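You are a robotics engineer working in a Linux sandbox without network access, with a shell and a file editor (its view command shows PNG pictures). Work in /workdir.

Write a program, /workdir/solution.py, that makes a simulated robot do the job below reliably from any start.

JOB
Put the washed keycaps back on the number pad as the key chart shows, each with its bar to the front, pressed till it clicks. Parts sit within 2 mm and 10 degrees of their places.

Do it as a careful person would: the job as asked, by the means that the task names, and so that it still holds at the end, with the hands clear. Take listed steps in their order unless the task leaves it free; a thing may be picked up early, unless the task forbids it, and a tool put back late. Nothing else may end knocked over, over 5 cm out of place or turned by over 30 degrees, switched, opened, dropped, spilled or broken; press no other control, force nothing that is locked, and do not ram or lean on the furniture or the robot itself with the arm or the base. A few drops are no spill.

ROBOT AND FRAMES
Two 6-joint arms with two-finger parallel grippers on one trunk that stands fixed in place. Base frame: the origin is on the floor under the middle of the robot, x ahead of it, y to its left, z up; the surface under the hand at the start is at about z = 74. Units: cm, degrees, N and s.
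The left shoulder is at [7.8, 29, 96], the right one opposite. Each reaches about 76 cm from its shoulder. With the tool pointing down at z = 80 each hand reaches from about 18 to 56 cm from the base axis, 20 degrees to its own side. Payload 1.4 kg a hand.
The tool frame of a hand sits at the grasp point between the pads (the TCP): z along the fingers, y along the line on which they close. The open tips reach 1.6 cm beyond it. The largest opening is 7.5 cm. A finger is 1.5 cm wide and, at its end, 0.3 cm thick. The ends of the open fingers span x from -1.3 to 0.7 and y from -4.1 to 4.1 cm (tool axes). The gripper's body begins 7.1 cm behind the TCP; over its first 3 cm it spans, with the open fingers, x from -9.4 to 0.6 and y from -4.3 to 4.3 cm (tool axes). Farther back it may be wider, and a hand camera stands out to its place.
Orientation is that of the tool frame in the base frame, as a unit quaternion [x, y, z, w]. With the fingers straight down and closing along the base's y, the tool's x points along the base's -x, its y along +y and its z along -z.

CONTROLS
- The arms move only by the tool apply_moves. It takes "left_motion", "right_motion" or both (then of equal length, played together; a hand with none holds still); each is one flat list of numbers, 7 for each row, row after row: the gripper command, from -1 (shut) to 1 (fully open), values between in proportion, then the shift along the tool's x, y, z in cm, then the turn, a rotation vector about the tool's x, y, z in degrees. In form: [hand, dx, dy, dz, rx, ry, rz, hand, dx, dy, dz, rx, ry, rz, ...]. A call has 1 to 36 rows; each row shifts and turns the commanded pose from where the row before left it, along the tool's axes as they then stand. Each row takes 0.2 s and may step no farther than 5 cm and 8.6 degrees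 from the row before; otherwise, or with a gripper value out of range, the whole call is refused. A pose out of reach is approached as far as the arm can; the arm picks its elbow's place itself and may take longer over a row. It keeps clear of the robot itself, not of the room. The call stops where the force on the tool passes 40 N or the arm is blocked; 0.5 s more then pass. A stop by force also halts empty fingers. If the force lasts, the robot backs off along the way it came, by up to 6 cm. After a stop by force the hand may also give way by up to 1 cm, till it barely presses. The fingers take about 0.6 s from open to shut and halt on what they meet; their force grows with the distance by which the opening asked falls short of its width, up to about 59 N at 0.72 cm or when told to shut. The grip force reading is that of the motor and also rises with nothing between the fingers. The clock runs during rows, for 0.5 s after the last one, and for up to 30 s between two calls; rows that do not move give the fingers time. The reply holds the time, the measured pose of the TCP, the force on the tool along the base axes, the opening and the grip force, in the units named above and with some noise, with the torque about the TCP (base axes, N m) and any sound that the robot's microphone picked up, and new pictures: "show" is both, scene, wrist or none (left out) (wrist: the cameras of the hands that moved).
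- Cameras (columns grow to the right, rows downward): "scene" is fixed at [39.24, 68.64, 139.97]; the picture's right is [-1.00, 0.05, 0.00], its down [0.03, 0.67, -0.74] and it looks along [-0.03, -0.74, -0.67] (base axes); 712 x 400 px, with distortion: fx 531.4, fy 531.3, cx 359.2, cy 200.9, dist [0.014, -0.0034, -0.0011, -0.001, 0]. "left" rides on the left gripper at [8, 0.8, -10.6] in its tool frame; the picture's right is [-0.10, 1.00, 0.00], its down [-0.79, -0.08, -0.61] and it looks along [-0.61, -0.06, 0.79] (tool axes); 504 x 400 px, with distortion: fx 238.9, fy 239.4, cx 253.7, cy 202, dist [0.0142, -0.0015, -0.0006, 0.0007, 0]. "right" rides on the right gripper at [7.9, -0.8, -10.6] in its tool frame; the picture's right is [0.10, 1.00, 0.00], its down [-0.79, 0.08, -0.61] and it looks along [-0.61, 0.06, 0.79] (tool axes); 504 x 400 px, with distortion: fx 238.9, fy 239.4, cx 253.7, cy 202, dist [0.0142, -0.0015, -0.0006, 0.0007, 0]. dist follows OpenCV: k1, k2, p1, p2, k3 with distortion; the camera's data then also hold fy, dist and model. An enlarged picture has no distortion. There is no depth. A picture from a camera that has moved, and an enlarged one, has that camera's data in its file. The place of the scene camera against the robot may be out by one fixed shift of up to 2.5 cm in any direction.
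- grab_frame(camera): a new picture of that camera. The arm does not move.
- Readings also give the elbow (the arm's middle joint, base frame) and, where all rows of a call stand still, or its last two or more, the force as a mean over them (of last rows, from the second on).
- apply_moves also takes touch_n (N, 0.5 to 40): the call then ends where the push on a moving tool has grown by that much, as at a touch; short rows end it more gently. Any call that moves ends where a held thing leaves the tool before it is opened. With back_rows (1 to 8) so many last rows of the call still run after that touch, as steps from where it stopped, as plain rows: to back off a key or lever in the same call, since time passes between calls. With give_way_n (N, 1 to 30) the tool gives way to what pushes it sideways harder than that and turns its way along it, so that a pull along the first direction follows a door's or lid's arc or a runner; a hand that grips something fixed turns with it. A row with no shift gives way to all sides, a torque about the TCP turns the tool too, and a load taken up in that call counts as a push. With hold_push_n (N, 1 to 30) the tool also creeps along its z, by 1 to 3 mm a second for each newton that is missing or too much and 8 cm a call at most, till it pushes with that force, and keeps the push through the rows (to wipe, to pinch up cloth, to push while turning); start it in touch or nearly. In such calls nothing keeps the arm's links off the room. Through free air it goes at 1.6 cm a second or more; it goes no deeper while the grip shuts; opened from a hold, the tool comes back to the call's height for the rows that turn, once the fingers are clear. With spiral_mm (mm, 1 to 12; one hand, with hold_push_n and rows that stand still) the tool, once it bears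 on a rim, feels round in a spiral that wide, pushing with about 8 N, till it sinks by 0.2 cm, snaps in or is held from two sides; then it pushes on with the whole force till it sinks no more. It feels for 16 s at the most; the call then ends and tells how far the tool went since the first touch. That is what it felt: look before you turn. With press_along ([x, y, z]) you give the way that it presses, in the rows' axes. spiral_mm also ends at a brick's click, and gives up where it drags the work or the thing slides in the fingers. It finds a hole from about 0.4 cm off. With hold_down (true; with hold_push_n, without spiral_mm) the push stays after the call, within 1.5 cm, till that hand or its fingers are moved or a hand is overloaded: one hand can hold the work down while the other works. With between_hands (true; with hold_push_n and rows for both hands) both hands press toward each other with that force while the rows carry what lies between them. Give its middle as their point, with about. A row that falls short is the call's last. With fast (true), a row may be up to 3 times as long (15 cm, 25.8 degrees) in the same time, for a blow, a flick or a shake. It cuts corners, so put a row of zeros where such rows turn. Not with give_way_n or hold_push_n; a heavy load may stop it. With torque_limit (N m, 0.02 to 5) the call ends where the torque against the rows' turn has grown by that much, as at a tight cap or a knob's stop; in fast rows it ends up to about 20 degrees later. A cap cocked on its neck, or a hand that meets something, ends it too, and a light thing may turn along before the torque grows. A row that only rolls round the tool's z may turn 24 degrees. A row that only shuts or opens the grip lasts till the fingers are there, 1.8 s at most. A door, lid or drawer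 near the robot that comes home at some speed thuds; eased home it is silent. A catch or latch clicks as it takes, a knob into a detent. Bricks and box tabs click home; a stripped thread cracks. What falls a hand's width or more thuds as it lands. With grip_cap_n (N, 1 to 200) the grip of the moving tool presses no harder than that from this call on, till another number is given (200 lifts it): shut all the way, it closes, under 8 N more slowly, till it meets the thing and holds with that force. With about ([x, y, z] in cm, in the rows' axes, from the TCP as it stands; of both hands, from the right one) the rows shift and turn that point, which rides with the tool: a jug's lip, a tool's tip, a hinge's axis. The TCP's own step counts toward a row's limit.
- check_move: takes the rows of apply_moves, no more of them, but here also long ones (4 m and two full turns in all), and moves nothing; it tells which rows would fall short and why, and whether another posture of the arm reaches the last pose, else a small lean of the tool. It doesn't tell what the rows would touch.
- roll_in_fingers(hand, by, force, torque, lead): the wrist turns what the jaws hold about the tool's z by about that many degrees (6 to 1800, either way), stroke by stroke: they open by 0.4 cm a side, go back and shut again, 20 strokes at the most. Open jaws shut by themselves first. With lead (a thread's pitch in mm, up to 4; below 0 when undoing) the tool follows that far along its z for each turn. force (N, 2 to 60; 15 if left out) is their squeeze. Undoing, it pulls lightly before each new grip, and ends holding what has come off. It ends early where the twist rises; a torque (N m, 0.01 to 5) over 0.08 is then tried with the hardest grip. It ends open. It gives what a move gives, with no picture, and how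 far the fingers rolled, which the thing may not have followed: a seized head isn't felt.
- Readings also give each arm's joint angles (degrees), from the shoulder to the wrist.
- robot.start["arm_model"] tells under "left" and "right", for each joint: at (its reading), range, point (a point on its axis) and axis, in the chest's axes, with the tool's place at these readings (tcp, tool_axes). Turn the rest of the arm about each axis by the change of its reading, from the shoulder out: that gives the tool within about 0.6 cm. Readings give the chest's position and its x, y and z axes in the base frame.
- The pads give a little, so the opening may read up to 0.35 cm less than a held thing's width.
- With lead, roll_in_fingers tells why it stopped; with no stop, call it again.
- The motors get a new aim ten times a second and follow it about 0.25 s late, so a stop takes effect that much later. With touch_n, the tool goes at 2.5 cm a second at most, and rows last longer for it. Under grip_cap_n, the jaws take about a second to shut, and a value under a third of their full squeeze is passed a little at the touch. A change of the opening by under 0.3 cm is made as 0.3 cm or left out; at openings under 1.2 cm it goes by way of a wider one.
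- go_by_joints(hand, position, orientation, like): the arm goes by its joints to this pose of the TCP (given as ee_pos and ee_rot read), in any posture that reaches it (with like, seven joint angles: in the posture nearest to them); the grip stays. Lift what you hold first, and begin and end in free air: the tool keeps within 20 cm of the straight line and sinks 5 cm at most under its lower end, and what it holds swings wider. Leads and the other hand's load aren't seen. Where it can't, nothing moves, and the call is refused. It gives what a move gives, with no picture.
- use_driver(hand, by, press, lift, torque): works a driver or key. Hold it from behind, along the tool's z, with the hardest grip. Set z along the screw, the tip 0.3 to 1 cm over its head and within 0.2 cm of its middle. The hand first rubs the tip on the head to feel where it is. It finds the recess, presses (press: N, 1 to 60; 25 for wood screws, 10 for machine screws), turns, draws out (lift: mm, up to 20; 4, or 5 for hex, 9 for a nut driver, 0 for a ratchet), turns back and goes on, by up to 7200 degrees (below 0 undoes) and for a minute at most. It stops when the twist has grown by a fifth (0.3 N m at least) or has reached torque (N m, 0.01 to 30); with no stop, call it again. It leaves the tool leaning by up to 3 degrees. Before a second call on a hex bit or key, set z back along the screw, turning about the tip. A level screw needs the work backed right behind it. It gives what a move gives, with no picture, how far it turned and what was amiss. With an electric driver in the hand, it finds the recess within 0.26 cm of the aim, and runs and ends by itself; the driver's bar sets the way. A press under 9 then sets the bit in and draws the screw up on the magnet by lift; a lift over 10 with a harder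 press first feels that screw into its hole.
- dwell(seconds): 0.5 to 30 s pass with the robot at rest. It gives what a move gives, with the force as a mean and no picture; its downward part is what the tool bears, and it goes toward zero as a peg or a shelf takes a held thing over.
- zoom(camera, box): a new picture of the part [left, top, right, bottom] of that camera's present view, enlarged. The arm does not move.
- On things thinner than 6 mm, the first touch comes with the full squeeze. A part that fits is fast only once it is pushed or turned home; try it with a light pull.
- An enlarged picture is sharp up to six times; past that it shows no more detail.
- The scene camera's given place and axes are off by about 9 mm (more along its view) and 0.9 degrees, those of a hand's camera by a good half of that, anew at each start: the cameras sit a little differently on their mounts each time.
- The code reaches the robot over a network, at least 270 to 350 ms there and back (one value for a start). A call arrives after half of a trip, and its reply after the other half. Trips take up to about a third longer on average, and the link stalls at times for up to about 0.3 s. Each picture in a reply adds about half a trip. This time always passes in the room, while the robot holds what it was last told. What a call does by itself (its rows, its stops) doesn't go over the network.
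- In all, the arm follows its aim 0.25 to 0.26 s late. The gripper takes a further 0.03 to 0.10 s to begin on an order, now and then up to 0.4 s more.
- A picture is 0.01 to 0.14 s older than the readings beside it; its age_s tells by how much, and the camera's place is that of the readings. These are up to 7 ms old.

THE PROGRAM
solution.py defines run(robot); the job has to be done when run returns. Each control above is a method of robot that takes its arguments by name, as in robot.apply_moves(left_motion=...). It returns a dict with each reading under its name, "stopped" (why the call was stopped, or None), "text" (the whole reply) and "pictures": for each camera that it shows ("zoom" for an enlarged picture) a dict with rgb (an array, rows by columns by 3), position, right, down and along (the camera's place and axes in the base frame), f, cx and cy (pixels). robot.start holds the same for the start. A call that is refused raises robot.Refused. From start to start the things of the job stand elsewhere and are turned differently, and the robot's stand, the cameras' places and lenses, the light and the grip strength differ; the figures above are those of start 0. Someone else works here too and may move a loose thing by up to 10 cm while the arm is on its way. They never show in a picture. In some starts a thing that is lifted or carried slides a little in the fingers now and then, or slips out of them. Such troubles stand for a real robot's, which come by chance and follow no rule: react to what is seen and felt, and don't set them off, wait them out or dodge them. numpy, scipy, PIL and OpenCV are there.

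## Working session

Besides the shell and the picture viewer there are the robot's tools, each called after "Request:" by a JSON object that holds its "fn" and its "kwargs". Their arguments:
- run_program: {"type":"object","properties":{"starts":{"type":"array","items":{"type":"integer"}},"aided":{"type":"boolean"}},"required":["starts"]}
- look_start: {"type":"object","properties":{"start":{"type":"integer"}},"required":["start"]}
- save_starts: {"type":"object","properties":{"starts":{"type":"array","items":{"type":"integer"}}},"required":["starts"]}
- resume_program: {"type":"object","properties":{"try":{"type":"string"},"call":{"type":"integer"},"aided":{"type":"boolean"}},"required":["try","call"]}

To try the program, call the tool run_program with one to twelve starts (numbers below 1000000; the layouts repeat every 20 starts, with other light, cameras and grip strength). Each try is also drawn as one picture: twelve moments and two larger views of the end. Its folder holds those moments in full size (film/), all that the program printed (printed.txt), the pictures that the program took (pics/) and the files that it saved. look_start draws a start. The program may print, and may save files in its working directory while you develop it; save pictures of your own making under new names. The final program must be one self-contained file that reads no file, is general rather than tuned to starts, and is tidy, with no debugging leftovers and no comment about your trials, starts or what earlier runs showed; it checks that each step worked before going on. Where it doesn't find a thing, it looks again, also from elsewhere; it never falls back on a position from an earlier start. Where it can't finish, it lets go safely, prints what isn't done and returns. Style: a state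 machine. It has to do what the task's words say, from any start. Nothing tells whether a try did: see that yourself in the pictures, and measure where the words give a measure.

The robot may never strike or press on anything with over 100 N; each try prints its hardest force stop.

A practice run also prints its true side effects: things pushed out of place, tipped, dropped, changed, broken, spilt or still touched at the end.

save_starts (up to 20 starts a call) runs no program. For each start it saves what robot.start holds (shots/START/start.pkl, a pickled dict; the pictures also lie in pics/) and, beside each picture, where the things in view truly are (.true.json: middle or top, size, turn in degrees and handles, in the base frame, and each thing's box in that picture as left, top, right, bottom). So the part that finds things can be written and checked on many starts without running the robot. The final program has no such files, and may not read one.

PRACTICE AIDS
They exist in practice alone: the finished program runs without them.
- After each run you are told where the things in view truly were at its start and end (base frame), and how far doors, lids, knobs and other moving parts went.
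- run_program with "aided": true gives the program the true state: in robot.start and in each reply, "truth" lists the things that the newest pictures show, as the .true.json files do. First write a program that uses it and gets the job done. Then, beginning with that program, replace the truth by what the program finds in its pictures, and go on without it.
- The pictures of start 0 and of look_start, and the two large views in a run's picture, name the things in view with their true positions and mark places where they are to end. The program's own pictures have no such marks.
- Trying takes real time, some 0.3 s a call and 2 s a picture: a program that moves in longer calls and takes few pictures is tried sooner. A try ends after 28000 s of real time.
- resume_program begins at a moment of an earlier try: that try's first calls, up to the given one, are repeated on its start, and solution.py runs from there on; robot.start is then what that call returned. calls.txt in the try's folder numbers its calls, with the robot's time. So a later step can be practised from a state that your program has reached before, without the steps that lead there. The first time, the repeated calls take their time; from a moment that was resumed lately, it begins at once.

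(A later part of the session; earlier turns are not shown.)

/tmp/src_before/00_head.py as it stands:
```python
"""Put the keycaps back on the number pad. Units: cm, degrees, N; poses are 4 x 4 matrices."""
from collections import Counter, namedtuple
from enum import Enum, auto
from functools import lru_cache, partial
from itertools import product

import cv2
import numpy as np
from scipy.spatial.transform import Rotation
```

```bash
cd /workdir; ls; wc -l src/*; cat dev/build.sh dev/final.sh dev/ed.py
```

```text
dev
pics
runs
shots
solution.py
src
start0
v
   14 src/00_head.py
  125 src/10_geometry.py
  144 src/20_shapes.py
   65 src/25_legends.py
  179 src/30_vision.py
  128 src/35_find.py
  132 src/37_fallen.py
  207 src/40_arm.py
  142 src/50_belief.py
  166 src/60_plan.py
  186 src/65_look.py
  372 src/70_job.py
 1860 total
cd /workdir; cat src/[0-9]*.py dev/tools.py > solution.py; python3 -c "import solution"
cd /workdir; cat src/[0-9]*.py | grep -v '# dev$' > solution.py; python3 -c "import solution"
def sub(f,a,b,n=1):
    import glob
    f=glob.glob(f'/workdir/src/{f}*')[0] if f[0].isdigit() else f
    s=open(f).read();assert s.count(a)>=1,(f,a);assert n==0 or s.count(a)==1,('many',f,a);open(f,'w').write(s.replace(a,b))
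```

```bash
cd /workdir; cat src/70_job.py
```

```text
# ---------------------------------------------------------------- the job

PRESS_FORCES = (17, 22, 26, 32)
MAX_PICKS, MAX_LANDINGS, MAX_FAULTS = 20, 8, 6


class State(Enum):
    CALIBRATE = auto()
    FIND_PAD = auto()
    SEARCH = auto()
    CHOOSE = auto()
    APPROACH = auto()
    GRASP = auto()
    CARRY = auto()
    INSERT = auto()
    PRESS = auto()
    PUT_ASIDE = auto()
    SET_DOWN = auto()
    RELEASE = auto()
    FREE = auto()
    PUSH = auto()
    LOST = auto()
    RECOVER = auto()
    INSPECT = auto()
    FINISH = auto()
    DONE = auto()


class Job(Lookout):
    """The state machine: each state is the method of that name, and gives the next state."""

    def __init__(self, robot):
        super().__init__(robot)
        self.robot, self.plan, self.target = robot, None, None
        self.views, self.tries = [], Counter()
        self.trim, self.landings, self.press_force = np.zeros(3), 0, PRESS_FORCES[0]
        self.clicked, self.checked, self.unread = set(), set(), set()
        self.faults, self.quitting = 0, False

    def run(self):
        state = State.CALIBRATE
        while state is not State.DONE and self.faults < 2 * MAX_FAULTS:
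            dev_state(self, state)  # dev
            try:
                state = getattr(self, state.name.lower())()
            except Dropped:
                print(f'The cap "{self.key}" slipped out of the fingers.')
                self.last_seen[self.key] = (self.arm.tool @ self.arm.hold)[:3, 3]
                log('  !Dropped', self.last_seen[self.key])  # dev
                self.arm.hold, state = None, State.LOST
            except (self.robot.Refused, ValueError, LookupError, cv2.error) as fault:
                dev_fault()  # dev
                print(f'{state.name} failed: {fault}')
                self.faults, state = self.faults + 1, State.RECOVER
        self.report()

    def report(self):
        seated = self.belief.seated
        left = {'not on the pad': [key for key in CHART if key not in seated],
                'on the pad, but no click was heard': [key for key in seated if key not in self.clicked],
                'clicked, but not seen in place afterwards': [key for key in self.clicked if key not in self.checked]}
        for what, keys in left.items():
            if keys:
                print(f'Not done, {what}: {", ".join(keys)}.')
        if not any(left.values()):
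            print('All caps have clicked home and were seen in their places.')
        log('  !Report', left)  # dev

    def again(self, what, limit):
        """Count one more try of something with the cap at work; False once there have been too many."""
        self.tries[what, self.key] += 1
        return self.tries[what, self.key] <= limit

    def table_views(self, yaw=0):
        y = self.belief.pad[1, 3]
        points = (37, y - 12), (58, y - 16), (37, y + 14), (57, y + 20), (47, y + 26), (46, y - 24), (64, y), (32, y)
        return [(point, FAR, yaw) for point in points]

    def urgency(self, key):
        """Fallen caps come first, then the rows from the back, each from the right; caps that keep failing wait."""
        cap, (column, row) = self.belief.loose[key], CHART[key]
        return -(self.tries['pick', key] // 8), cap[2, 3] > PAD_Z + 1.3, not standing(cap), -row, column

    def offset_from_seat(self, pad):
        """The shift and turn of the held cap from the foot of its switch."""
        return twist_of(pose(-SPOT[self.key]) @ inv(pad) @ self.arm.tool @ self.arm.hold)

    def seatable(self):
        """Whether the cap can go onto its switch as it is held now."""
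        tips = apply(inv(self.arm.hold), TIPS)
        goal = self.belief.seat(self.key) @ inv(self.arm.hold)
        log('  grip', round(tips[:, 2].min(), 2), tips[:, :2].mean(0), round(self.arm.room(shifted(goal, UP * HOVER))))  # dev
        fits = tips[:, 2].min() > (0.52 if self.belief.flanks(self.key, self.arm.hold) else 0.3)
        return fits and norm(tips[:, :2].mean(0)) < 0.75 and self.arm.room(shifted(goal, UP * HOVER)) > 0

    def fingers_in_place(self):
        """Whether the open fingers are where they should shut."""
        arm, exact = self.arm, self.plan.goal is None
        if standing(self.target) and self.key not in self.unread:
            self.target = self.follow_cap(self.target)
        miss = apply(arm.tool, UP * TIP_Z) - apply(self.target @ self.plan.reach, UP * TIP_Z)
        log('  at grasp', miss)  # dev
        sideways = miss @ arm.tool[:3, 1]
        astride = norm(miss[:2] - sideways * arm.tool[:2, 1]) < 0.28 and abs(sideways) < 0.4
        low, high = (-0.13, 0.17) if exact else (-0.3, 0.2 if standing(self.target) else 0.35)
        return astride and low < miss[2] < high

    def press_home(self):
        """Press harder and harder till the cap clicks. True if it did."""
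        for force in PRESS_FORCES:
            if force >= self.press_force and not self.arm.snapped and self.arm.press(force):
                self.press_force = min(force, PRESS_FORCES[-2])
        if self.arm.snapped:
            self.clicked.add(self.key)
        log('  PRESS', self.press_force, self.key in self.clicked)  # dev
        return self.arm.snapped

    def note_seated(self):
        self.belief.loose.pop(self.key, None)
        self.belief.seated[self.key] = pose(SPOT[self.key] + UP * SEAT_Z)

    # ------------------------------------------------------------ states

    def calibrate(self):
        for arm in self.arms:
            arm.settle()
            arm.park()
            for x, y in ((34, 36), (36, 26), (30, 20)):
                if arm.calibrate():
                    break
                arm.travel(pose([x, y * arm.side, 90], pointing(0, 0)), 86)
        return State.FIND_PAD

    def find_pad(self):
        holding, found = self.arm.hold is not None, False
        for point in (self.belief.pad[:2, 3], (50, 18), (50, -8), (40, 5), (56, 5)):
            for arm in [self.arm] if holding else self.arms:
                if self.view(point, FAR, arms=[arm]):
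                    found |= self.spot_pad()
                    if self.key is None and found:
                        self.scan()
            if found:
                self.views = self.table_views()
                return State.CARRY if holding else State.SEARCH
        print('The number pad was not found.')
        self.quitting = True
        return State.PUT_ASIDE if holding else State.FINISH

    def search(self):
        if not self.wanted() or not self.views:
            return State.CHOOSE
        point, distance, yaw = self.views.pop(0)
        if self.view(point, distance, yaw):
            pad = self.belief.pad[:3, 3]
            if distance == NEAR and norm(point[:2] - pad[:2]) < 10 and self.track_pad(self.frame(pad, 21)) is None:
                self.spot_pad()
            self.scan(4 + self.tries['search', self.key])
            if self.key is not None and self.wanted():
                (self.comb if distance == NEAR else self.sweep)(point)
        return State.SEARCH

    def lost(self):
        point, pad = self.expected(), self.belief.pad[:3, 3]
        places = [point] if norm((point - pad)[:2]) < 3 else [point, pad]
        near = [(place, NEAR, yaw) for yaw in (0, 50, -50) for place in places]
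        far = self.table_views((0, 35, -35)[self.tries['search', self.key] % 3])
        if self.key in self.last_seen:
            self.views = near[:len(places)] + [(point, FAR, 0)] + near[len(places):] + far
        else:
            self.views = far + near
        return State.SEARCH if self.again('search', 8) else State.CHOOSE

    def choose(self):
        belief = self.belief
        if self.quitting:
            return State.FINISH
        keys = [key for key in belief.loose if self.tries['pick', key] < MAX_PICKS]
        if not keys:
            for self.key in belief.missing():
                if self.again('last search', 2):
                    return State.LOST
            return State.INSPECT
        self.key = key = max(keys, key=self.urgency)
        self.again('pick', MAX_PICKS)
        if belief.on_stem(key) and self.again('push', 3):
            return State.PUSH
        limit = 0 if key in self.unread else 85 + 40 * self.tries['set down', key]
        self.plan = plan_seating(belief, key, limit) or plan_regrasp(belief, key, grasps(belief, key, DEEP_GRIP))
        if self.plan is None:
            del belief.loose[key]
            return State.LOST
        return State.APPROACH

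    def approach(self):
        plan, key, cap = self.plan, self.key, self.belief.loose[self.key]
        log('  plan', plan.arm.hand, 'tilt', round(np.degrees(np.arcsin(-(cap @ plan.reach)[2, 0]))), 'regrasp' * (plan.goal is not None), round(lean_of(cap)), cap[:3, 3])  # dev
        if not self.use(plan.arm).travel(shifted(cap @ plan.reach, UP * HOVER), CARRY_Z, plan.opening):
            plan.arm.shunned.append(cap @ plan.reach)
            return State.CHOOSE
        self.last_seen[key] = middle = apply(self.belief.loose.pop(key), MIDDLE)
        name, seen, read = self.spot_cap(middle, 1.5)
        if name != key:
            plan.arm.shunned.append(cap @ plan.reach)
            return State.LOST
        if not read:
            seen = min(spun(key, seen), key=partial(angle_between, cap))
            if plan.goal is None and standing(seen):
                self.unread.add(key)
        moved = angle_between(seen, cap) > 20 or norm(apply(seen, MIDDLE) - middle) > 1.5
        if moved or (plan.goal is None and not read):
            log('  !Replan', round(angle_between(seen, cap)), apply(seen, MIDDLE) - middle)  # dev
            return State.CHOOSE
        spin = turn(turn_of(seen[:3, :3] @ cap[:3, :3].T) * UP)
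        self.target = pose(apply(seen, MIDDLE), spin @ cap[:3, :3]) @ pose(-MIDDLE)
        return State.GRASP

    def grasp(self):
        arm, plan, lag = self.arm, self.plan, self.arm.lag.copy()
        for attempt in range(7 if plan.goal is None else 4):
            if arm.land(self.target @ plan.reach, 1.0 if attempt else HOVER) and self.fingers_in_place():
                break
        else:
            arm.lag = lag  # something is in the way, so these landings tell nothing about the joints
        arm.send([0, 0])
        log('  shut', arm.opening)  # dev
        taper = plan.width - arm.opening  # a cap narrows upward, so this tells how high it is gripped
        if not -0.2 < taper < 0.75:
            log('  !Missed', arm.opening)  # dev
            arm.shunned.append(self.target @ plan.reach)
            return State.RELEASE
        least = 0.295 if self.belief.flanks(self.key, plan.hold) else 0.22
        if plan.goal is None and not least < taper < 0.54 and self.again('grip', 4):
            log('  !Regrip', arm.opening)  # dev
            arm.send([plan.opening])
            return State.GRASP
        arm.hold = plan.hold
        self.belief.take(self.key)
        return State.CARRY

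    def carry(self):
        arm, goal = self.arm, self.plan.goal
        if goal is None:
            if not self.seatable():
                return State.PUT_ASIDE
            goal = self.belief.seat(self.key, RIM_Z) @ inv(arm.hold)
        arm.travel(shifted(goal, UP * HOVER), np.clip(arm.tool[2, 3] + 2.5, CARRY_Z, CARRY_Z + 2))
        self.trim, self.landings = np.zeros(3), 0
        return State.INSERT if self.plan.goal is None else State.SET_DOWN

    def insert(self):
        arm, belief = self.arm, self.belief
        held, pad = self.see_held(3.2 if self.landings else 2.7)
        if held and pad is None and self.again('find pad', 2):
            return State.FIND_PAD
        if pad is not None and self.seatable():
            miss = self.offset_from_seat(pad)
            if self.landings:
                log('  INSERT', miss)  # dev
                if norm(miss[:2]) < (0.5 if arm.snapped else 0.2) and miss[2] < 1.71:
                    return State.PRESS
                self.trim -= (0.5 if self.landings == 1 else 0.35) * pad[:3, :2] @ np.clip(miss[:2], -0.6, 0.6)
            if self.landings < MAX_LANDINGS:
                self.landings += 1
                arm.land(shifted(belief.seat(self.key, REST_Z, pad), self.trim) @ inv(arm.hold), 1.8, 3)
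                return State.INSERT
        arm.shunned.append(belief.seat(self.key) @ inv(self.plan.hold))
        return State.PUT_ASIDE

    def press(self):
        arm = self.arm
        hold, arm.hold = arm.hold, None
        if self.press_home():
            self.note_seated()
            return State.RELEASE
        arm.hold = hold
        _, pad = self.see_held(3.2)
        if pad is not None and norm(self.offset_from_seat(pad)[:3] - UP * REST_Z) > 0.3:
            return State.INSERT if self.again('press', 2) else State.PUT_ASIDE
        self.belief.loose[self.key] = self.belief.seat(self.key)
        return State.RELEASE

    def put_aside(self):
        self.arm.send([0])
        self.plan = plan_regrasp(self.belief, self.key, [(0, 0, self.plan._replace(hold=self.arm.hold))])
        return State.CARRY

    def set_down(self):
        arm, key, goal = self.arm, self.key, self.plan.goal
        arm.land(shifted(goal, -0.3 * UP), 1.8, 1)
        self.belief.loose[key] = on_table(key, at_rest(goal @ arm.hold))
        self.unread.discard(key)
        self.tries['set down', key] += lean_of(goal @ arm.hold) < 20
        return State.RELEASE

    def release(self):
        arm, key, belief = self.arm, self.key, self.belief
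        among_keys = key in belief.seated or belief.on_stem(key)
        spare = (0.5, 0.35, 0.17)[belief.flanks(key, self.plan.hold)] if among_keys else 1.2
        arm.hold, self.target, opening = None, arm.tool, max(arm.opening, 1.2) + spare
        for _ in range(3):
            if arm.send([opening, opening, *arm.rise(self.target[2, 3] + 2)]):
                break
        return State.FREE if among_keys else State.CHOOSE

    def free(self):
        """A finger that is caught between two keys keeps the hand from rising: rock it out."""
        arm = self.arm
        log('  rose', round(arm.tool[2, 3] - self.target[2, 3], 2))  # dev
        if arm.tool[2, 3] > self.target[2, 3] + 1.15:
            return State.CHOOSE
        if not self.again('free', 8):
            print('A finger is caught between the keys.')
            arm.send([arm.joints(self.target)])
            return State.DONE
        log('  !Rock')  # dev
        tip, spread = shifted(self.target, 1.2 * UP) @ pose(UP * TIP_Z), 8 + 2 * self.tries['free', self.key]
        poses = [tip @ pose(R=turn([0, spread * side, 0])) @ pose(-UP * TIP_Z) for side in (1, -1, 1, -1, 1, -1, 0)]
        if self.tries['free', self.key] > 2:
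            arm.send([0, 0, self.plan.width - 0.45 + 0.15 * (self.tries['free', self.key] % 3 + 1)])
        arm.send([arm.joints(T) for T in poses if arm.room(T) > 0])
        arm.send(arm.rise(self.target[2, 3] + 2.2))
        return State.FREE

    def push(self):
        belief, key = self.belief, self.key
        top = apply(belief.seat(key), UP * CAP_HEIGHT)
        arm, T = plan_push(self.arms, top)
        if arm is None or not self.use(arm).travel(shifted(T, UP * HOVER), CARRY_Z, 0):
            return State.CHOOSE
        for attempt in range(6):
            picture = arm.look(top, 3)
            pad = self.track_pad(picture, belief.seated | {key: pose(SPOT[key] + UP * REST_Z)})
            if pad is None or not (attempt or self.shows_print(picture, key, belief.seat(key, REST_Z, pad))):
                arm.shunned.append(T)
                self.last_seen[key] = belief.loose.pop(key)[:3, 3]
                return State.LOST
            top = apply(belief.seat(key, REST_Z, pad), UP * CAP_HEIGHT)
            log('  !Poke', apply(arm.tool, POKE) - top)  # dev
            if attempt and norm((apply(arm.tool, POKE) - top)[:2]) < 0.2 + 0.03 * attempt:
                if self.press_home() or not self.again('full push', 1):
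                    self.note_seated()
                break
            arm.land(pose(top - T[:3, :3] @ POKE, T[:3, :3]), 1.5, 3)
        return State.CHOOSE

    def recover(self):
        self.quitting |= self.faults >= MAX_FAULTS
        self.arm.settle()
        if self.arm.hold is not None:
            return State.PUT_ASIDE
        return State.FIND_PAD if self.key is None and not self.quitting else State.CHOOSE

    def inspect(self):
        belief = self.belief
        for yaw in (0, 30, -30):
            if len(self.checked) < len(belief.seated) and self.view(belief.pad[:3, 3], NEAR - 3, yaw):
                picture = self.frame(apply(belief.pad, UP * 2), 15)
                pad = self.track_pad(picture)
                if pad is not None:
                    self.checked |= {key for key, T in belief.seated.items() if self.shows_print(picture, key, pad @ T)}
        return State.FINISH

    def finish(self):
        for arm in self.arms:
            arm.park()
        return State.DONE


def run(robot):
    Job(robot).run()
```

```bash
cd /workdir; cat src/00_head.py src/10_geometry.py src/20_shapes.py src/30_vision.py
```

```text
"""Put the keycaps back on the number pad.

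The hand cameras find the pad and read each cap's print. One cap after the other is picked up (and set down again
first if it lies badly), steered onto its switch by sight, and pressed till it clicks. Job is the state machine.
Units: cm, degrees, N; poses are 4 x 4 matrices.
"""
from collections import Counter, namedtuple
from enum import Enum, auto
from functools import lru_cache, partial
from itertools import product

import cv2
import numpy as np
from scipy.spatial.transform import Rotation


# ---------------------------------------------------------------- geometry

inv, norm = np.linalg.inv, np.linalg.norm
UP = np.array([0.0, 0.0, 1.0])


def turn(degrees):
    return Rotation.from_rotvec(np.radians(degrees)).as_matrix()


def turn_of(R):
    return np.degrees(Rotation.from_matrix(R).as_rotvec())


def pose(position=(0, 0, 0), R=np.eye(3)):
    T = np.eye(4)
    T[:3, :3], T[:3, 3] = R, position
    return T


def flat_pose(x, y, z, yaw):
    return pose([x, y, z], turn([0, 0, yaw]))


def yaw_of(T):
    return np.degrees(np.arctan2(T[1, 0] - T[0, 1], T[0, 0] + T[1, 1]))


def lean_of(T):
    return np.degrees(np.arccos(np.clip(T[2, 2], -1, 1)))


def angle_between(T, U):
    return np.degrees(np.arccos(np.clip((np.sum(T[:3, :3] * U[:3, :3]) - 1) / 2, -1, 1)))


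def aligning(a, b):
    """The least turn that takes the direction a to b."""
    axis = np.cross(a, b)
    return turn(axis / max(norm(axis), 1e-12) * np.degrees(np.arctan2(norm(axis), np.dot(a, b))))


def wrap(degrees):
    return (degrees + 180) % 360 - 180


def twist(x):
    return pose(x[:3], turn(x[3:6]))


def twist_of(T):
    return np.r_[T[:3, 3], turn_of(T[:3, :3])]


def apply(T, points):
    return np.asarray(points) @ T[:3, :3].T + T[:3, 3]


def shifted(T, step):
    return pose(T[:3, 3] + step, T[:3, :3])


def pointing(yaw, tilt):
    """Tool axes with the fingers down, leaning away from the camera by tilt, the whole turned by yaw."""
    return turn([0, 0, yaw]) @ turn([0, -tilt, 0]) @ np.diag([-1.0, 1.0, -1.0])


class Chain:
    """Closed-form kinematics of one arm: azimuth, shoulder, elbow, wrist pitch, wrist yaw, roll."""

    JOINTS = [0, 1, 3, 4, 5, 6]

    def __init__(self, start, hand):
        model = start['arm_model'][hand]
        origin, axes = np.array(start['chest position']), np.array(start['chest axes']).T
        point = np.array(model['point'])[self.JOINTS] @ axes.T + origin
        axis = np.array(model['axis'])[self.JOINTS] @ axes.T
        tool = pose(axes @ model['tcp'] + origin,
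                    Rotation.from_matrix(axes @ np.array(model['tool_axes']).T).as_matrix())
        wrist = point[5] + axis[5] * ((point[4] - point[5]) @ axis[5])
        ahead = np.cross(axis[1], UP)
        side_view = np.array([[(p - point[0]) @ ahead, p[2]] for p in (*point[1:4], wrist)])
        self.base, self.shoulder = point[0][:2], side_view[0]
        self.links = norm(np.diff(side_view, axis=0), axis=1)
        self.wrist = apply(inv(tool), wrist)
        self.signs = np.sign([axis[0][2], 1, 1, 1, axis[4] @ np.cross(tool[:3, 2], axis[1]), axis[5] @ tool[:3, 2]])
        self.zero = self.angles(tool) - self.signs * np.array(model['at'])[self.JOINTS]
        self.limits = np.sort(np.array(model['range'])[self.JOINTS] * self.signs[:, None] + self.zero[:, None])

    def angles(self, T):
        """Joint angles for one or many tool poses; the elbow is straight where the arm is too short."""
        R = T[..., :3, :3]
        w = T[..., :3, 3] + R @ self.wrist
        dx, dy = w[..., 0] - self.base[0], w[..., 1] - self.base[1]
        azimuth = np.arctan2(dy, dx)
        c, s = np.cos(azimuth)[..., None], np.sin(azimuth)[..., None]
        ahead, across = R[..., 0, :] * c + R[..., 1, :] * s, R[..., 1, :] * c - R[..., 0, :] * s
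        yaw = np.arcsin(np.clip(across[..., 2], -1, 1))
        pitch = np.arctan2(ahead[..., 2], R[..., 2, 2]) % (2 * np.pi)
        roll = np.arctan2(across[..., 0], across[..., 1])
        upper, fore, hand = self.links
        r = np.hypot(dx, dy) - self.shoulder[0] - hand * np.sin(pitch)
        h = w[..., 2] - self.shoulder[1] - hand * np.cos(pitch)
        bend = (r * r + h * h - upper ** 2 - fore ** 2) / (2 * upper * fore)
        elbow = np.arccos(np.clip(bend, -1, 1))
        shoulder = np.arctan2(r, h) - np.arctan2(fore * np.sin(elbow), upper + fore * np.cos(elbow))
        return np.degrees(np.stack([azimuth, shoulder, elbow, pitch - shoulder - elbow, yaw, roll], -1))

    def tool(self, q):
        lean = np.cumsum(q[1:4])
        r = self.shoulder[0] + np.sin(np.radians(lean)) @ self.links
        h = self.shoulder[1] + np.cos(np.radians(lean)) @ self.links
        R = Rotation.from_euler('ZYX', [q[0], lean[2], -q[4]], degrees=True).as_matrix() @ turn([0, 0, q[5]])
        azimuth = np.radians(q[0])
        wrist = np.array([self.base[0] + r * np.cos(azimuth), self.base[1] + r * np.sin(azimuth), h])
        return pose(wrist - R @ self.wrist, R)

    def jacobian(self, q, point=(0, 0, 0)):
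        """Shift of a point of the tool (cm) and turn (degrees) in base axes, for each degree of each joint."""
        T = self.tool(q)
        moved = [self.tool(q + 0.01 * e) for e in np.eye(6)]
        return np.array([np.r_[apply(U, point) - apply(T, point), turn_of(U[:3, :3] @ T[:3, :3].T)]
                         for U in moved]).T / 0.01


# ---------------------------------------------------------------- what the things look like

# The key chart: column and row (from the back) of each cap's middle.
CHART = {'lock': (0, 0), 'slash': (1, 0), 'star': (2, 0), 'minus': (3, 0),
         'seven': (0, 1), 'eight': (1, 1), 'nine': (2, 1), 'plus': (3, 1.5),
         'four': (0, 2), 'five': (1, 2), 'six': (2, 2),
         'one': (0, 3), 'two': (1, 3), 'three': (2, 3), 'enter': (3, 3.5),
         'zero': (0.5, 4), 'dot': (2, 4)}
TEAL = ('lock', 'slash', 'star', 'minus', 'plus')
PITCH = 1.905
SPOT = {key: np.array([(c - 1.5) * PITCH, (2 - r) * PITCH, 0]) for key, (c, r) in CHART.items()}
EXTRA = {key: np.array([c % 1, r % 1]) * PITCH for key, (c, r) in CHART.items()}
CAP_FOOT, CAP_TOP, CAP_HEIGHT, PRINT_Z, WALL = 0.911, 0.701, 1.056, 1.125, 0.137
MIDDLE = UP * CAP_HEIGHT / 2
CAP_SIDES = np.array([[0, 1, 0.21], [-1, 0, 0.21], [0, -1, 0.21], [1, 0, 0.21]])
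PAD_HALF, PLATE_HALF = np.array([4.673, 5.625]), np.array([3.903, 4.854])
PLATE_Z, SLIDER_Z, STEM_Z = 1.255, 1.85, 2.21
RIM_Z, REST_Z, SEAT_Z = 1.85, 1.616, 1.5  # a cap's foot: on top of its stem, slipped over it, pressed home
TIP_Z = 1.6
NOTHING = np.zeros((0, 6, 4))

ANY, BRIGHT, DARK, RED, BLUE = range(5)
CHANNEL = np.array([[0, 0, 0], [0.5, 0.3, 0.2], [-0.5, -0.3, -0.2], [1, 0, 0], [-1, 0, 0.9]])


def rectangle(half, z):
    return np.c_[np.array([[1, 1], [-1, 1], [-1, -1], [1, -1]]) * half, np.full(4, z)]


def rounded(half, radius, z):
    arc = np.radians(np.arange(4)[:, None] * 90 + np.arange(4) * 30).ravel()
    return np.repeat(rectangle(np.subtract(half, radius), z), 4, 0) + radius * np.c_[np.cos(arc), np.sin(arc), 0 * arc]


def edge_marks(line, kind, step, closed=True):
    """Marks along an outline that has its inside on the left: rows of point, direction and kind."""
    line = np.vstack([line, line[:1]]) if closed else np.asarray(line)
    sides = np.diff(line, axis=0)
    ends = np.r_[0, np.cumsum(norm(sides, axis=1))]
    count = max(2, int(ends[-1] / step))
    at = (np.arange(count) + 0.5) * ends[-1] / count
    i = np.searchsorted(ends, at) - 1
    along = sides[i] / norm(sides[i], axis=1)[:, None]
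    return np.c_[line[i] + along * (at - ends[i])[:, None], along, np.full(count, kind)]


def moved_marks(T, marks):
    return np.c_[apply(T, marks[:, :3]), marks[:, 3:6] @ T[:3, :3].T, marks[:, 6]]


def frustum(half0, z0, half1, z1):
    """A tapered box as six bounding planes."""
    half0, half1 = np.broadcast_to(half0, 2), np.broadcast_to(half1, 2)
    sx, sy = (half0 - half1) / (z1 - z0)
    return np.array([[1, 0, sx, -half0[0] - sx * z0], [-1, 0, sx, -half0[0] - sx * z0],
                     [0, 1, sy, -half0[1] - sy * z0], [0, -1, sy, -half0[1] - sy * z0],
                     [0, 0, 1, -z1], [0, 0, -1, z0]])


def finger_bodies(opening, margin=0.06):
    """The gripper's body and its fingers in the tool frame, as sets of bounding planes."""
    bodies = [frustum([6, 9], -12, [6, 9], -6.2) @ pose([5.2, 0, 0])]
    for side in (1, -1):
        for thick, flare in ((0.31, 0.2), (-0.3, 0.44)):
            bodies.append([[0, -side, 0, opening / 2 - margin],
                           [0, side, flare, -opening / 2 - thick - flare * TIP_Z - margin],
                           [1, 0, 0, -0.6 - margin], [-1, 0, 0.9, -0.54 - 0.9 * TIP_Z - margin],
                           [0, 0, 1, -TIP_Z - margin], [0, 0, -1, -9]])
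    return np.array(bodies)


def finger_marks(opening):
    """The outlines of both fingertips as the hand's camera sees them, in the tool frame."""
    parts = [[(-0.4, 0, 1.55), (0.45, 0, 1.55)], [(0.53, 0.04, 1.55), (0.53, 0.08, 1.55)],
             [(0.56, 0.15, 1.59), (0.56, 0.24, 1.59)], [(0.54, 0.33, 1.45), (0.54, 0.72, -0.6)]]
    marks = []
    for side in (1, -1):
        for part in parts:
            line = (np.array(part) + [0, opening / 2, 0]) * [1, side, 1]
            marks.append(edge_marks(line[::-side], DARK, 0.03 if abs(part[0][1] - 0.1) < 0.08 else 0.1, False))
    return np.vstack(marks)


def legend(key):
    """The outlines of a cap's print, bar included, in cm from the middle of its top."""
    outlines = [np.array(part.split(), float).reshape(-1, 2) / 250 for part in LEGENDS[key].split('|')]
    return outlines + [rectangle([0.3, 0.05], 0)[:, :2] - [0, 0.463]]


@lru_cache(None)
def legend_marks(key):
    kind = BRIGHT if key in TEAL else DARK
    return np.vstack([edge_marks(np.c_[line, np.full(len(line), PRINT_Z)], kind, 0.05) for line in legend(key)])


@lru_cache(None)
def cap_corners(key):
    foot, top = CAP_FOOT + EXTRA[key], CAP_TOP + EXTRA[key]
    return np.vstack([rounded(foot, 0.112, 0), rounded(top + 0.049, 0.156, 0.903), rounded(top, 0.107, CAP_HEIGHT)])


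@lru_cache(None)
def wire_frame(key):
    """Marks on all edges of a cap, each followed by the normals of the two faces that meet there."""
    foot, top = rectangle(CAP_FOOT + EXTRA[key] - 0.01, 0), rectangle(CAP_TOP + EXTRA[key] + 0.01, CAP_HEIGHT - 0.02)
    parts = []
    for k, side in enumerate(CAP_SIDES):
        lines = [foot[k], foot[k - 3]], [top[k], top[k - 3]], [foot[k], top[k]]
        for line, face in zip(lines, (-UP, UP, CAP_SIDES[k - 1])):
            marks = edge_marks(line, ANY, 0.16, False)
            parts.append(np.c_[marks, np.tile(np.r_[side, face], (len(marks), 1))])
    return np.vstack(parts)


@lru_cache(None)
def hollow_marks(key):
    """What shows from below: the inner edge of the rim, and the socket."""
    squares = ((CAP_FOOT - WALL + EXTRA[key], 0, DARK), ([0.39, 0.39], 0.37, BRIGHT), ([0.21, 0.21], 0.37, DARK))
    return np.vstack([edge_marks(rectangle(half, z)[::-1], kind, 0.06) for half, z, kind in squares])


def hollow_in_view(key, marks, eye):
    """Which of the marks inside a cap show through its open foot to an eye (... by 3, in the cap's frame)."""
    eye = eye[..., None, :]
    at = marks[:, :2] + (eye[..., :2] - marks[:, :2]) * marks[:, 2:3] / np.maximum(marks[:, 2:3] - eye[..., 2:], 0.1)
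    return np.all(np.abs(at) < CAP_FOOT - WALL + EXTRA[key] + 0.01, -1) & (eye[..., 2] < -0.2 * norm(eye, axis=-1))


def cap_body(key, margin=0.06):
    return frustum(CAP_FOOT + EXTRA[key] + margin, -margin, CAP_TOP + EXTRA[key] + margin, CAP_HEIGHT + margin)


PAD_RINGS = [rounded(PAD_HALF, 0.19, 0), rounded(PAD_HALF, 0.19, 1.09), rounded(PAD_HALF - 0.136, 0.05, 1.226)]
PAD_CORNERS = np.vstack(PAD_RINGS)
PAD_MARKS = np.vstack([edge_marks(line, ANY, 0.15) for line in (*PAD_RINGS, *np.stack(PAD_RINGS, 1)[1::4])])
PLATE_MARKS = edge_marks(rectangle(PLATE_HALF, PLATE_Z), DARK, 0.15)
CROSS = np.vstack([np.array([[0.206, 0.071, STEM_Z], [0.071, 0.071, STEM_Z], [0.071, 0.206, STEM_Z]])
                   @ turn([0, 0, -90 * k]) for k in range(4)])
SWITCH_MARKS = np.vstack([edge_marks(rectangle([0.349, 0.269], SLIDER_Z), RED, 0.1), edge_marks(CROSS, RED, 0.137),
                          edge_marks(rectangle(0.522, SLIDER_Z - 0.01), BRIGHT, 0.26)])
SWITCH_BODIES = np.array([frustum(0.76, PLATE_Z - 0.1, 0.58, SLIDER_Z - 0.03),
                          frustum(0.25, SLIDER_Z - 0.1, 0.25, STEM_Z - 0.01)])


# ---------------------------------------------------------------- pictures

class Picture:
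    """An undistorted picture. Poses handed to its methods lead into the camera's frame."""

    def __init__(self, shot):
        self.f, self.centre = shot['f'], np.array([shot['cx'], shot['cy']])
        self.matrix = np.array([[self.f, 0, shot['cx']], [0, self.f, shot['cy']], [0, 0, 1]])
        rgb = np.ascontiguousarray(shot['rgb'])
        if shot.get('dist') is not None:
            lens = self.matrix.copy()
            lens[1, 1] = shot.get('fy', self.f)
            rgb = cv2.undistort(rgb, lens, np.array(shot['dist'], float), None, self.matrix)
        self.rgb = rgb.astype(np.float32)
        self.size = np.array(rgb.shape[1::-1])
        axes = np.array([shot['right'], shot['down'], shot['along']]).T
        self.place = pose(shot['position'], Rotation.from_matrix(axes).as_matrix())

    def pixels(self, points):
        return points[..., :2] / np.maximum(points[..., 2:], 0.1) * self.f + self.centre

    def inside(self, uv, border=0):
        return np.all((uv >= border) & (uv <= self.size - 1 - border), -1)

    def colours(self, uv, image=None):
        uv = uv.astype(np.float32)
        return cv2.remap(self.rgb if image is None else image, uv[..., 0], uv[..., 1], cv2.INTER_CUBIC,
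                         borderMode=cv2.BORDER_REPLICATE)

    def outline(self, T, corners, step):
        """Marks along the silhouette of a convex thing."""
        uv = self.pixels(apply(T, corners)).astype(np.float32)
        return edge_marks(corners[cv2.convexHull(uv, clockwise=True, returnPoints=False)[:, 0]], ANY, step)

    def normals(self, T, marks):
        """The marks' pixels, and the directions in the picture that lead to their inner sides."""
        uv = self.pixels(apply(T, marks[:, :3]))
        along = self.pixels(apply(T, marks[:, :3] + 0.01 * marks[:, 3:6])) - uv
        return uv, along[:, ::-1] * [1, -1] / np.maximum(norm(along, axis=1), 1e-9)[:, None]

    def sees(self, T, points, bodies):
        """Which points lie in the picture and behind none of the bodies (given in the points' frame)."""
        seen = self.inside(self.pixels(apply(T, points)), 4)
        planes = np.asarray(bodies, np.float32).reshape(-1, 6, 4)
        here = planes[..., :3] @ points.T.astype(np.float32) + planes[..., 3:]
        change = (planes[..., :3] @ inv(T)[:3, 3] + planes[..., 3]).astype(np.float32)[..., None] - here
        cross = -here / np.where(change == 0, 1e-9, change)
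        enters, leaves = np.where(change < 0, cross, 0).max(1), np.where(change >= 0, cross, 1).min(1)
        return seen & ~(np.maximum(enters, 0) + 1e-4 < np.minimum(leaves, 1)).any(0)

    def visible(self, T, marks, bodies):
        return marks[self.sees(T, marks[:, :3], bodies)]

    def top_view(self, T, half, scale, bodies):
        """The plane z = 0 of the frame T seen from above: colours, what is in view, and the points."""
        x, y = (np.arange(-h * scale, h * scale + 0.5) / scale for h in np.broadcast_to(half, 2))
        points = np.dstack([*np.meshgrid(x, y), np.zeros((len(y), len(x)))])
        seen = self.sees(T, points.reshape(-1, 3), bodies @ T).reshape(points.shape[:2])
        excess = self.f / norm(T[:3, 3]) / scale
        smooth = cv2.GaussianBlur(self.rgb, (0, 0), 0.4 * excess) if excess > 1.5 else self.rgb
        return np.maximum(self.colours(self.pixels(apply(T, points)), smooth), 0), seen, points

    def edges(self, uv, normals, kinds, reach):
        """Offset along each normal to the best edge of its kind, its strength, and which side is the brighter."""
        at = np.arange(-reach - 2, reach + 2.01, 0.5)
        line = uv[:, None] + at[:, None] * normals[:, None]
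        profile = sum(self.colours(line + (k * normals[:, ::-1] * [1, -1])[:, None]) for k in (-1, 0, 1)) / 3
        slope = profile[:, 4:] - profile[:, :-4] + profile[:, 3:-1] - profile[:, 1:-3]
        s, at = contrast(slope, kinds), at[2:-2]
        peak = (s[:, 1:-1] >= s[:, :-2]) & (s[:, 1:-1] > s[:, 2:])
        rating = np.where(peak, s[:, 1:-1], 0) * np.exp(-0.5 * (at[1:-1] / (0.8 * reach)) ** 2)
        best, rows = rating.argmax(1) + 1, np.arange(len(uv))
        before, top, after = (s[rows, best + k] for k in (-1, 0, 1))
        fine = np.clip(0.5 * (before - after) / np.minimum(before - 2 * top + after, -1e-6), -1, 1)
        grey = profile.mean(2) + 10
        outer, inner = grey[rows, np.maximum(best - 2, 0)], grey[rows, np.minimum(best + 6, grey.shape[1] - 1)]
        brighter = np.tanh(3 * (inner - outer) / (inner + outer))
        return at[best] + 0.5 * fine, np.where(rating.max(1) > 0, top, 0), brighter

    def slide(self, T, marks, reach):
        """The pose T shifted across the view by up to reach cm to where the marks suit the picture best."""
        if len(marks) < 10:
            return T
        depth = apply(T, marks[:, :3])[:, 2].mean()
        step = max(1, int(round(0.035 * self.f / depth)))
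        smooth = cv2.GaussianBlur(np.log(self.rgb + 20), (0, 0), 0.6 * step + 0.3)
        gx, gy = (cv2.Sobel(smooth, -1, *d, scale=step / 4) for d in ((1, 0), (0, 1)))
        marks = marks[np.linspace(0, len(marks) - 1, min(len(marks), 260)).astype(int)]
        uv, normals = self.normals(T, marks)
        count = int(reach * self.f / depth / step) + 1
        span = np.arange(-count, count + 1) * step
        score = np.zeros((len(span), len(span)))
        for (u, v), n, kind in zip(np.round(uv).astype(int), normals.astype(np.float32), marks[:, 6].astype(int)):
            window = np.ix_(np.clip(v + span, 0, self.size[1] - 1), np.clip(u + span, 0, self.size[0] - 1))
            slope = (gx[window] * n[0] + gy[window] * n[1]).reshape(1, -1, 3)
            support = np.clip(contrast(slope, np.array([kind])), -0.25, 0.25).reshape(score.shape)
            score += support * (0.5 if kind == ANY else 1)
        row, column = np.unravel_index(score.argmax(), score.shape)
        return shifted(T, np.array([span[column], span[row], 0]) * depth / self.f)

    def fit(self, T, marks_at, prior, spread, reach=0.15):
        """Refine a pose on the picture's edges. Gives the pose, the share of marks met and the covariance."""
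        weight = np.diag(1.0 / np.square(spread))
        share, hessian, marks = 0.0, weight, None
        for k, part in enumerate((1, 0.8, 0.6, 0.4, 0.25, 0, 0, 0)):
            if k in (0, 4):
                marks = marks_at(T)
            if len(marks) < 10:
                return T, 0.0, inv(weight)
            uv, normals = self.normals(T, marks)
            X, kinds = apply(T, marks[:, :3]), marks[:, 6].astype(int)
            pixels = max(2.0, np.ceil(part * reach * self.f / X[:, 2].mean()))
            miss, strength, brighter = self.edges(uv, normals, kinds, pixels)
            pull = np.c_[normals, -(normals * X[:, :2]).sum(1) / X[:, 2]] * self.f / X[:, 2:] @ T[:3, :3]
            J = np.c_[pull, np.radians(np.cross(marks[:, :3], pull)), -brighter]
            sure = np.clip((strength - 4) / 16, 0, 1)
            step = np.zeros(7)
            for _ in range(3):
                w = sure / (1 + np.square((miss - J @ step) / max(0.6, pixels / 4))) ** 2 / 0.5 ** 2
                hessian = J.T @ (J * w[:, None]) + np.pad(weight, (0, 1)) + np.diag([0] * 6 + [20])
                step = np.linalg.solve(hessian, J.T @ (w * miss) + np.r_[weight @ twist_of(inv(T) @ prior), 0])
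            T = T @ twist(step)
            met = (np.abs(miss - J @ step) < 1.0) & (strength > 6)
            share = met[kinds != ANY].mean() if np.sum(kinds != ANY) >= 10 else met.mean()
        return T, share, inv(hessian)[:6, :6]

    def match(self, guess, marks_at, spread, search):
        """Slide and fit in turn for as long as that helps."""
        best = guess, 0.0, np.diag(np.square(spread))
        for reach in (search, 0.35, 0.35):
            fit = self.fit(self.slide(best[0], marks_at(best[0]), reach), marks_at, guess, spread)
            gain, best = fit[1] - best[1], max(best, fit, key=lambda fit: fit[1])
            if gain < 0.03 or best[1] > 0.92:
                break
        return best


def contrast(slope, kinds):
    """Edge strength from colour slopes (marks by steps by 3): signed by kind, or of any sign and hue."""
    grey = slope.mean(2)
    either = np.sqrt(grey ** 2 + 6 * np.square(slope - grey[..., None]).mean(2))
    return np.where((kinds == ANY)[:, None], either, np.einsum('nkc,nc->nk', slope, CHANNEL[kinds]))


def cap_marks(picture, key, others, T, printed=True):
    """What shows of a cap at T. others: bodies in the camera's frame that may hide parts of it."""
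    eye, hollow = inv(T)[:3, 3], hollow_marks(key)
    marks = [picture.outline(T, cap_corners(key), 0.06), hollow[hollow_in_view(key, hollow, eye)]]
    if printed and eye[2] > 0.3 * norm(eye):
        marks.append(legend_marks(key))
    return picture.visible(T, np.vstack(marks), others @ T)


def fit_cap(picture, key, guess, others, spread, search):
    return picture.match(guess, partial(cap_marks, picture, key, others), spread, search)


def fit_pad(picture, guess, seated, others, spread, search):
    """Fit the pad near a guess. seated: the caps on it, with their poses in its frame."""
    bare = [pose(SPOT[key]) for key in CHART if key not in seated]
    own = np.array([body @ inv(T) for T in bare for body in SWITCH_BODIES]
                   + [cap_body(key) @ inv(T) for key, T in seated.items()])
    tops = np.array([cap_body(key, -0.01) @ inv(T) for key, T in seated.items()]).reshape(-1, 6, 4)
    fixed = np.vstack([PLATE_MARKS] + [moved_marks(T, SWITCH_MARKS) for T in bare])
    prints = np.vstack([np.zeros((0, 7))] + [moved_marks(T, legend_marks(key)[::2]) for key, T in seated.items()])

    def marks_at(T):
        low = np.vstack([fixed, picture.outline(T, PAD_CORNERS, 0.2)])
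        return np.vstack([picture.visible(T, low, np.vstack([own, others @ T])),
                          picture.visible(T, prints, np.vstack([tops, others @ T]))])

    best, last = picture.match(guess, marks_at, spread, search), 0.3
    while last < best[1] < 0.92:  # the rows of switches look alike, so try the neighbouring ones
        T, last = best[0], best[1] + 0.02
        for step in ((PITCH, 0, 0), (-PITCH, 0, 0), (0, PITCH, 0), (0, -PITCH, 0)):
            best = max(best, picture.match(T @ pose(step), marks_at, spread, 0.2), key=lambda fit: fit[1])
    return best
```

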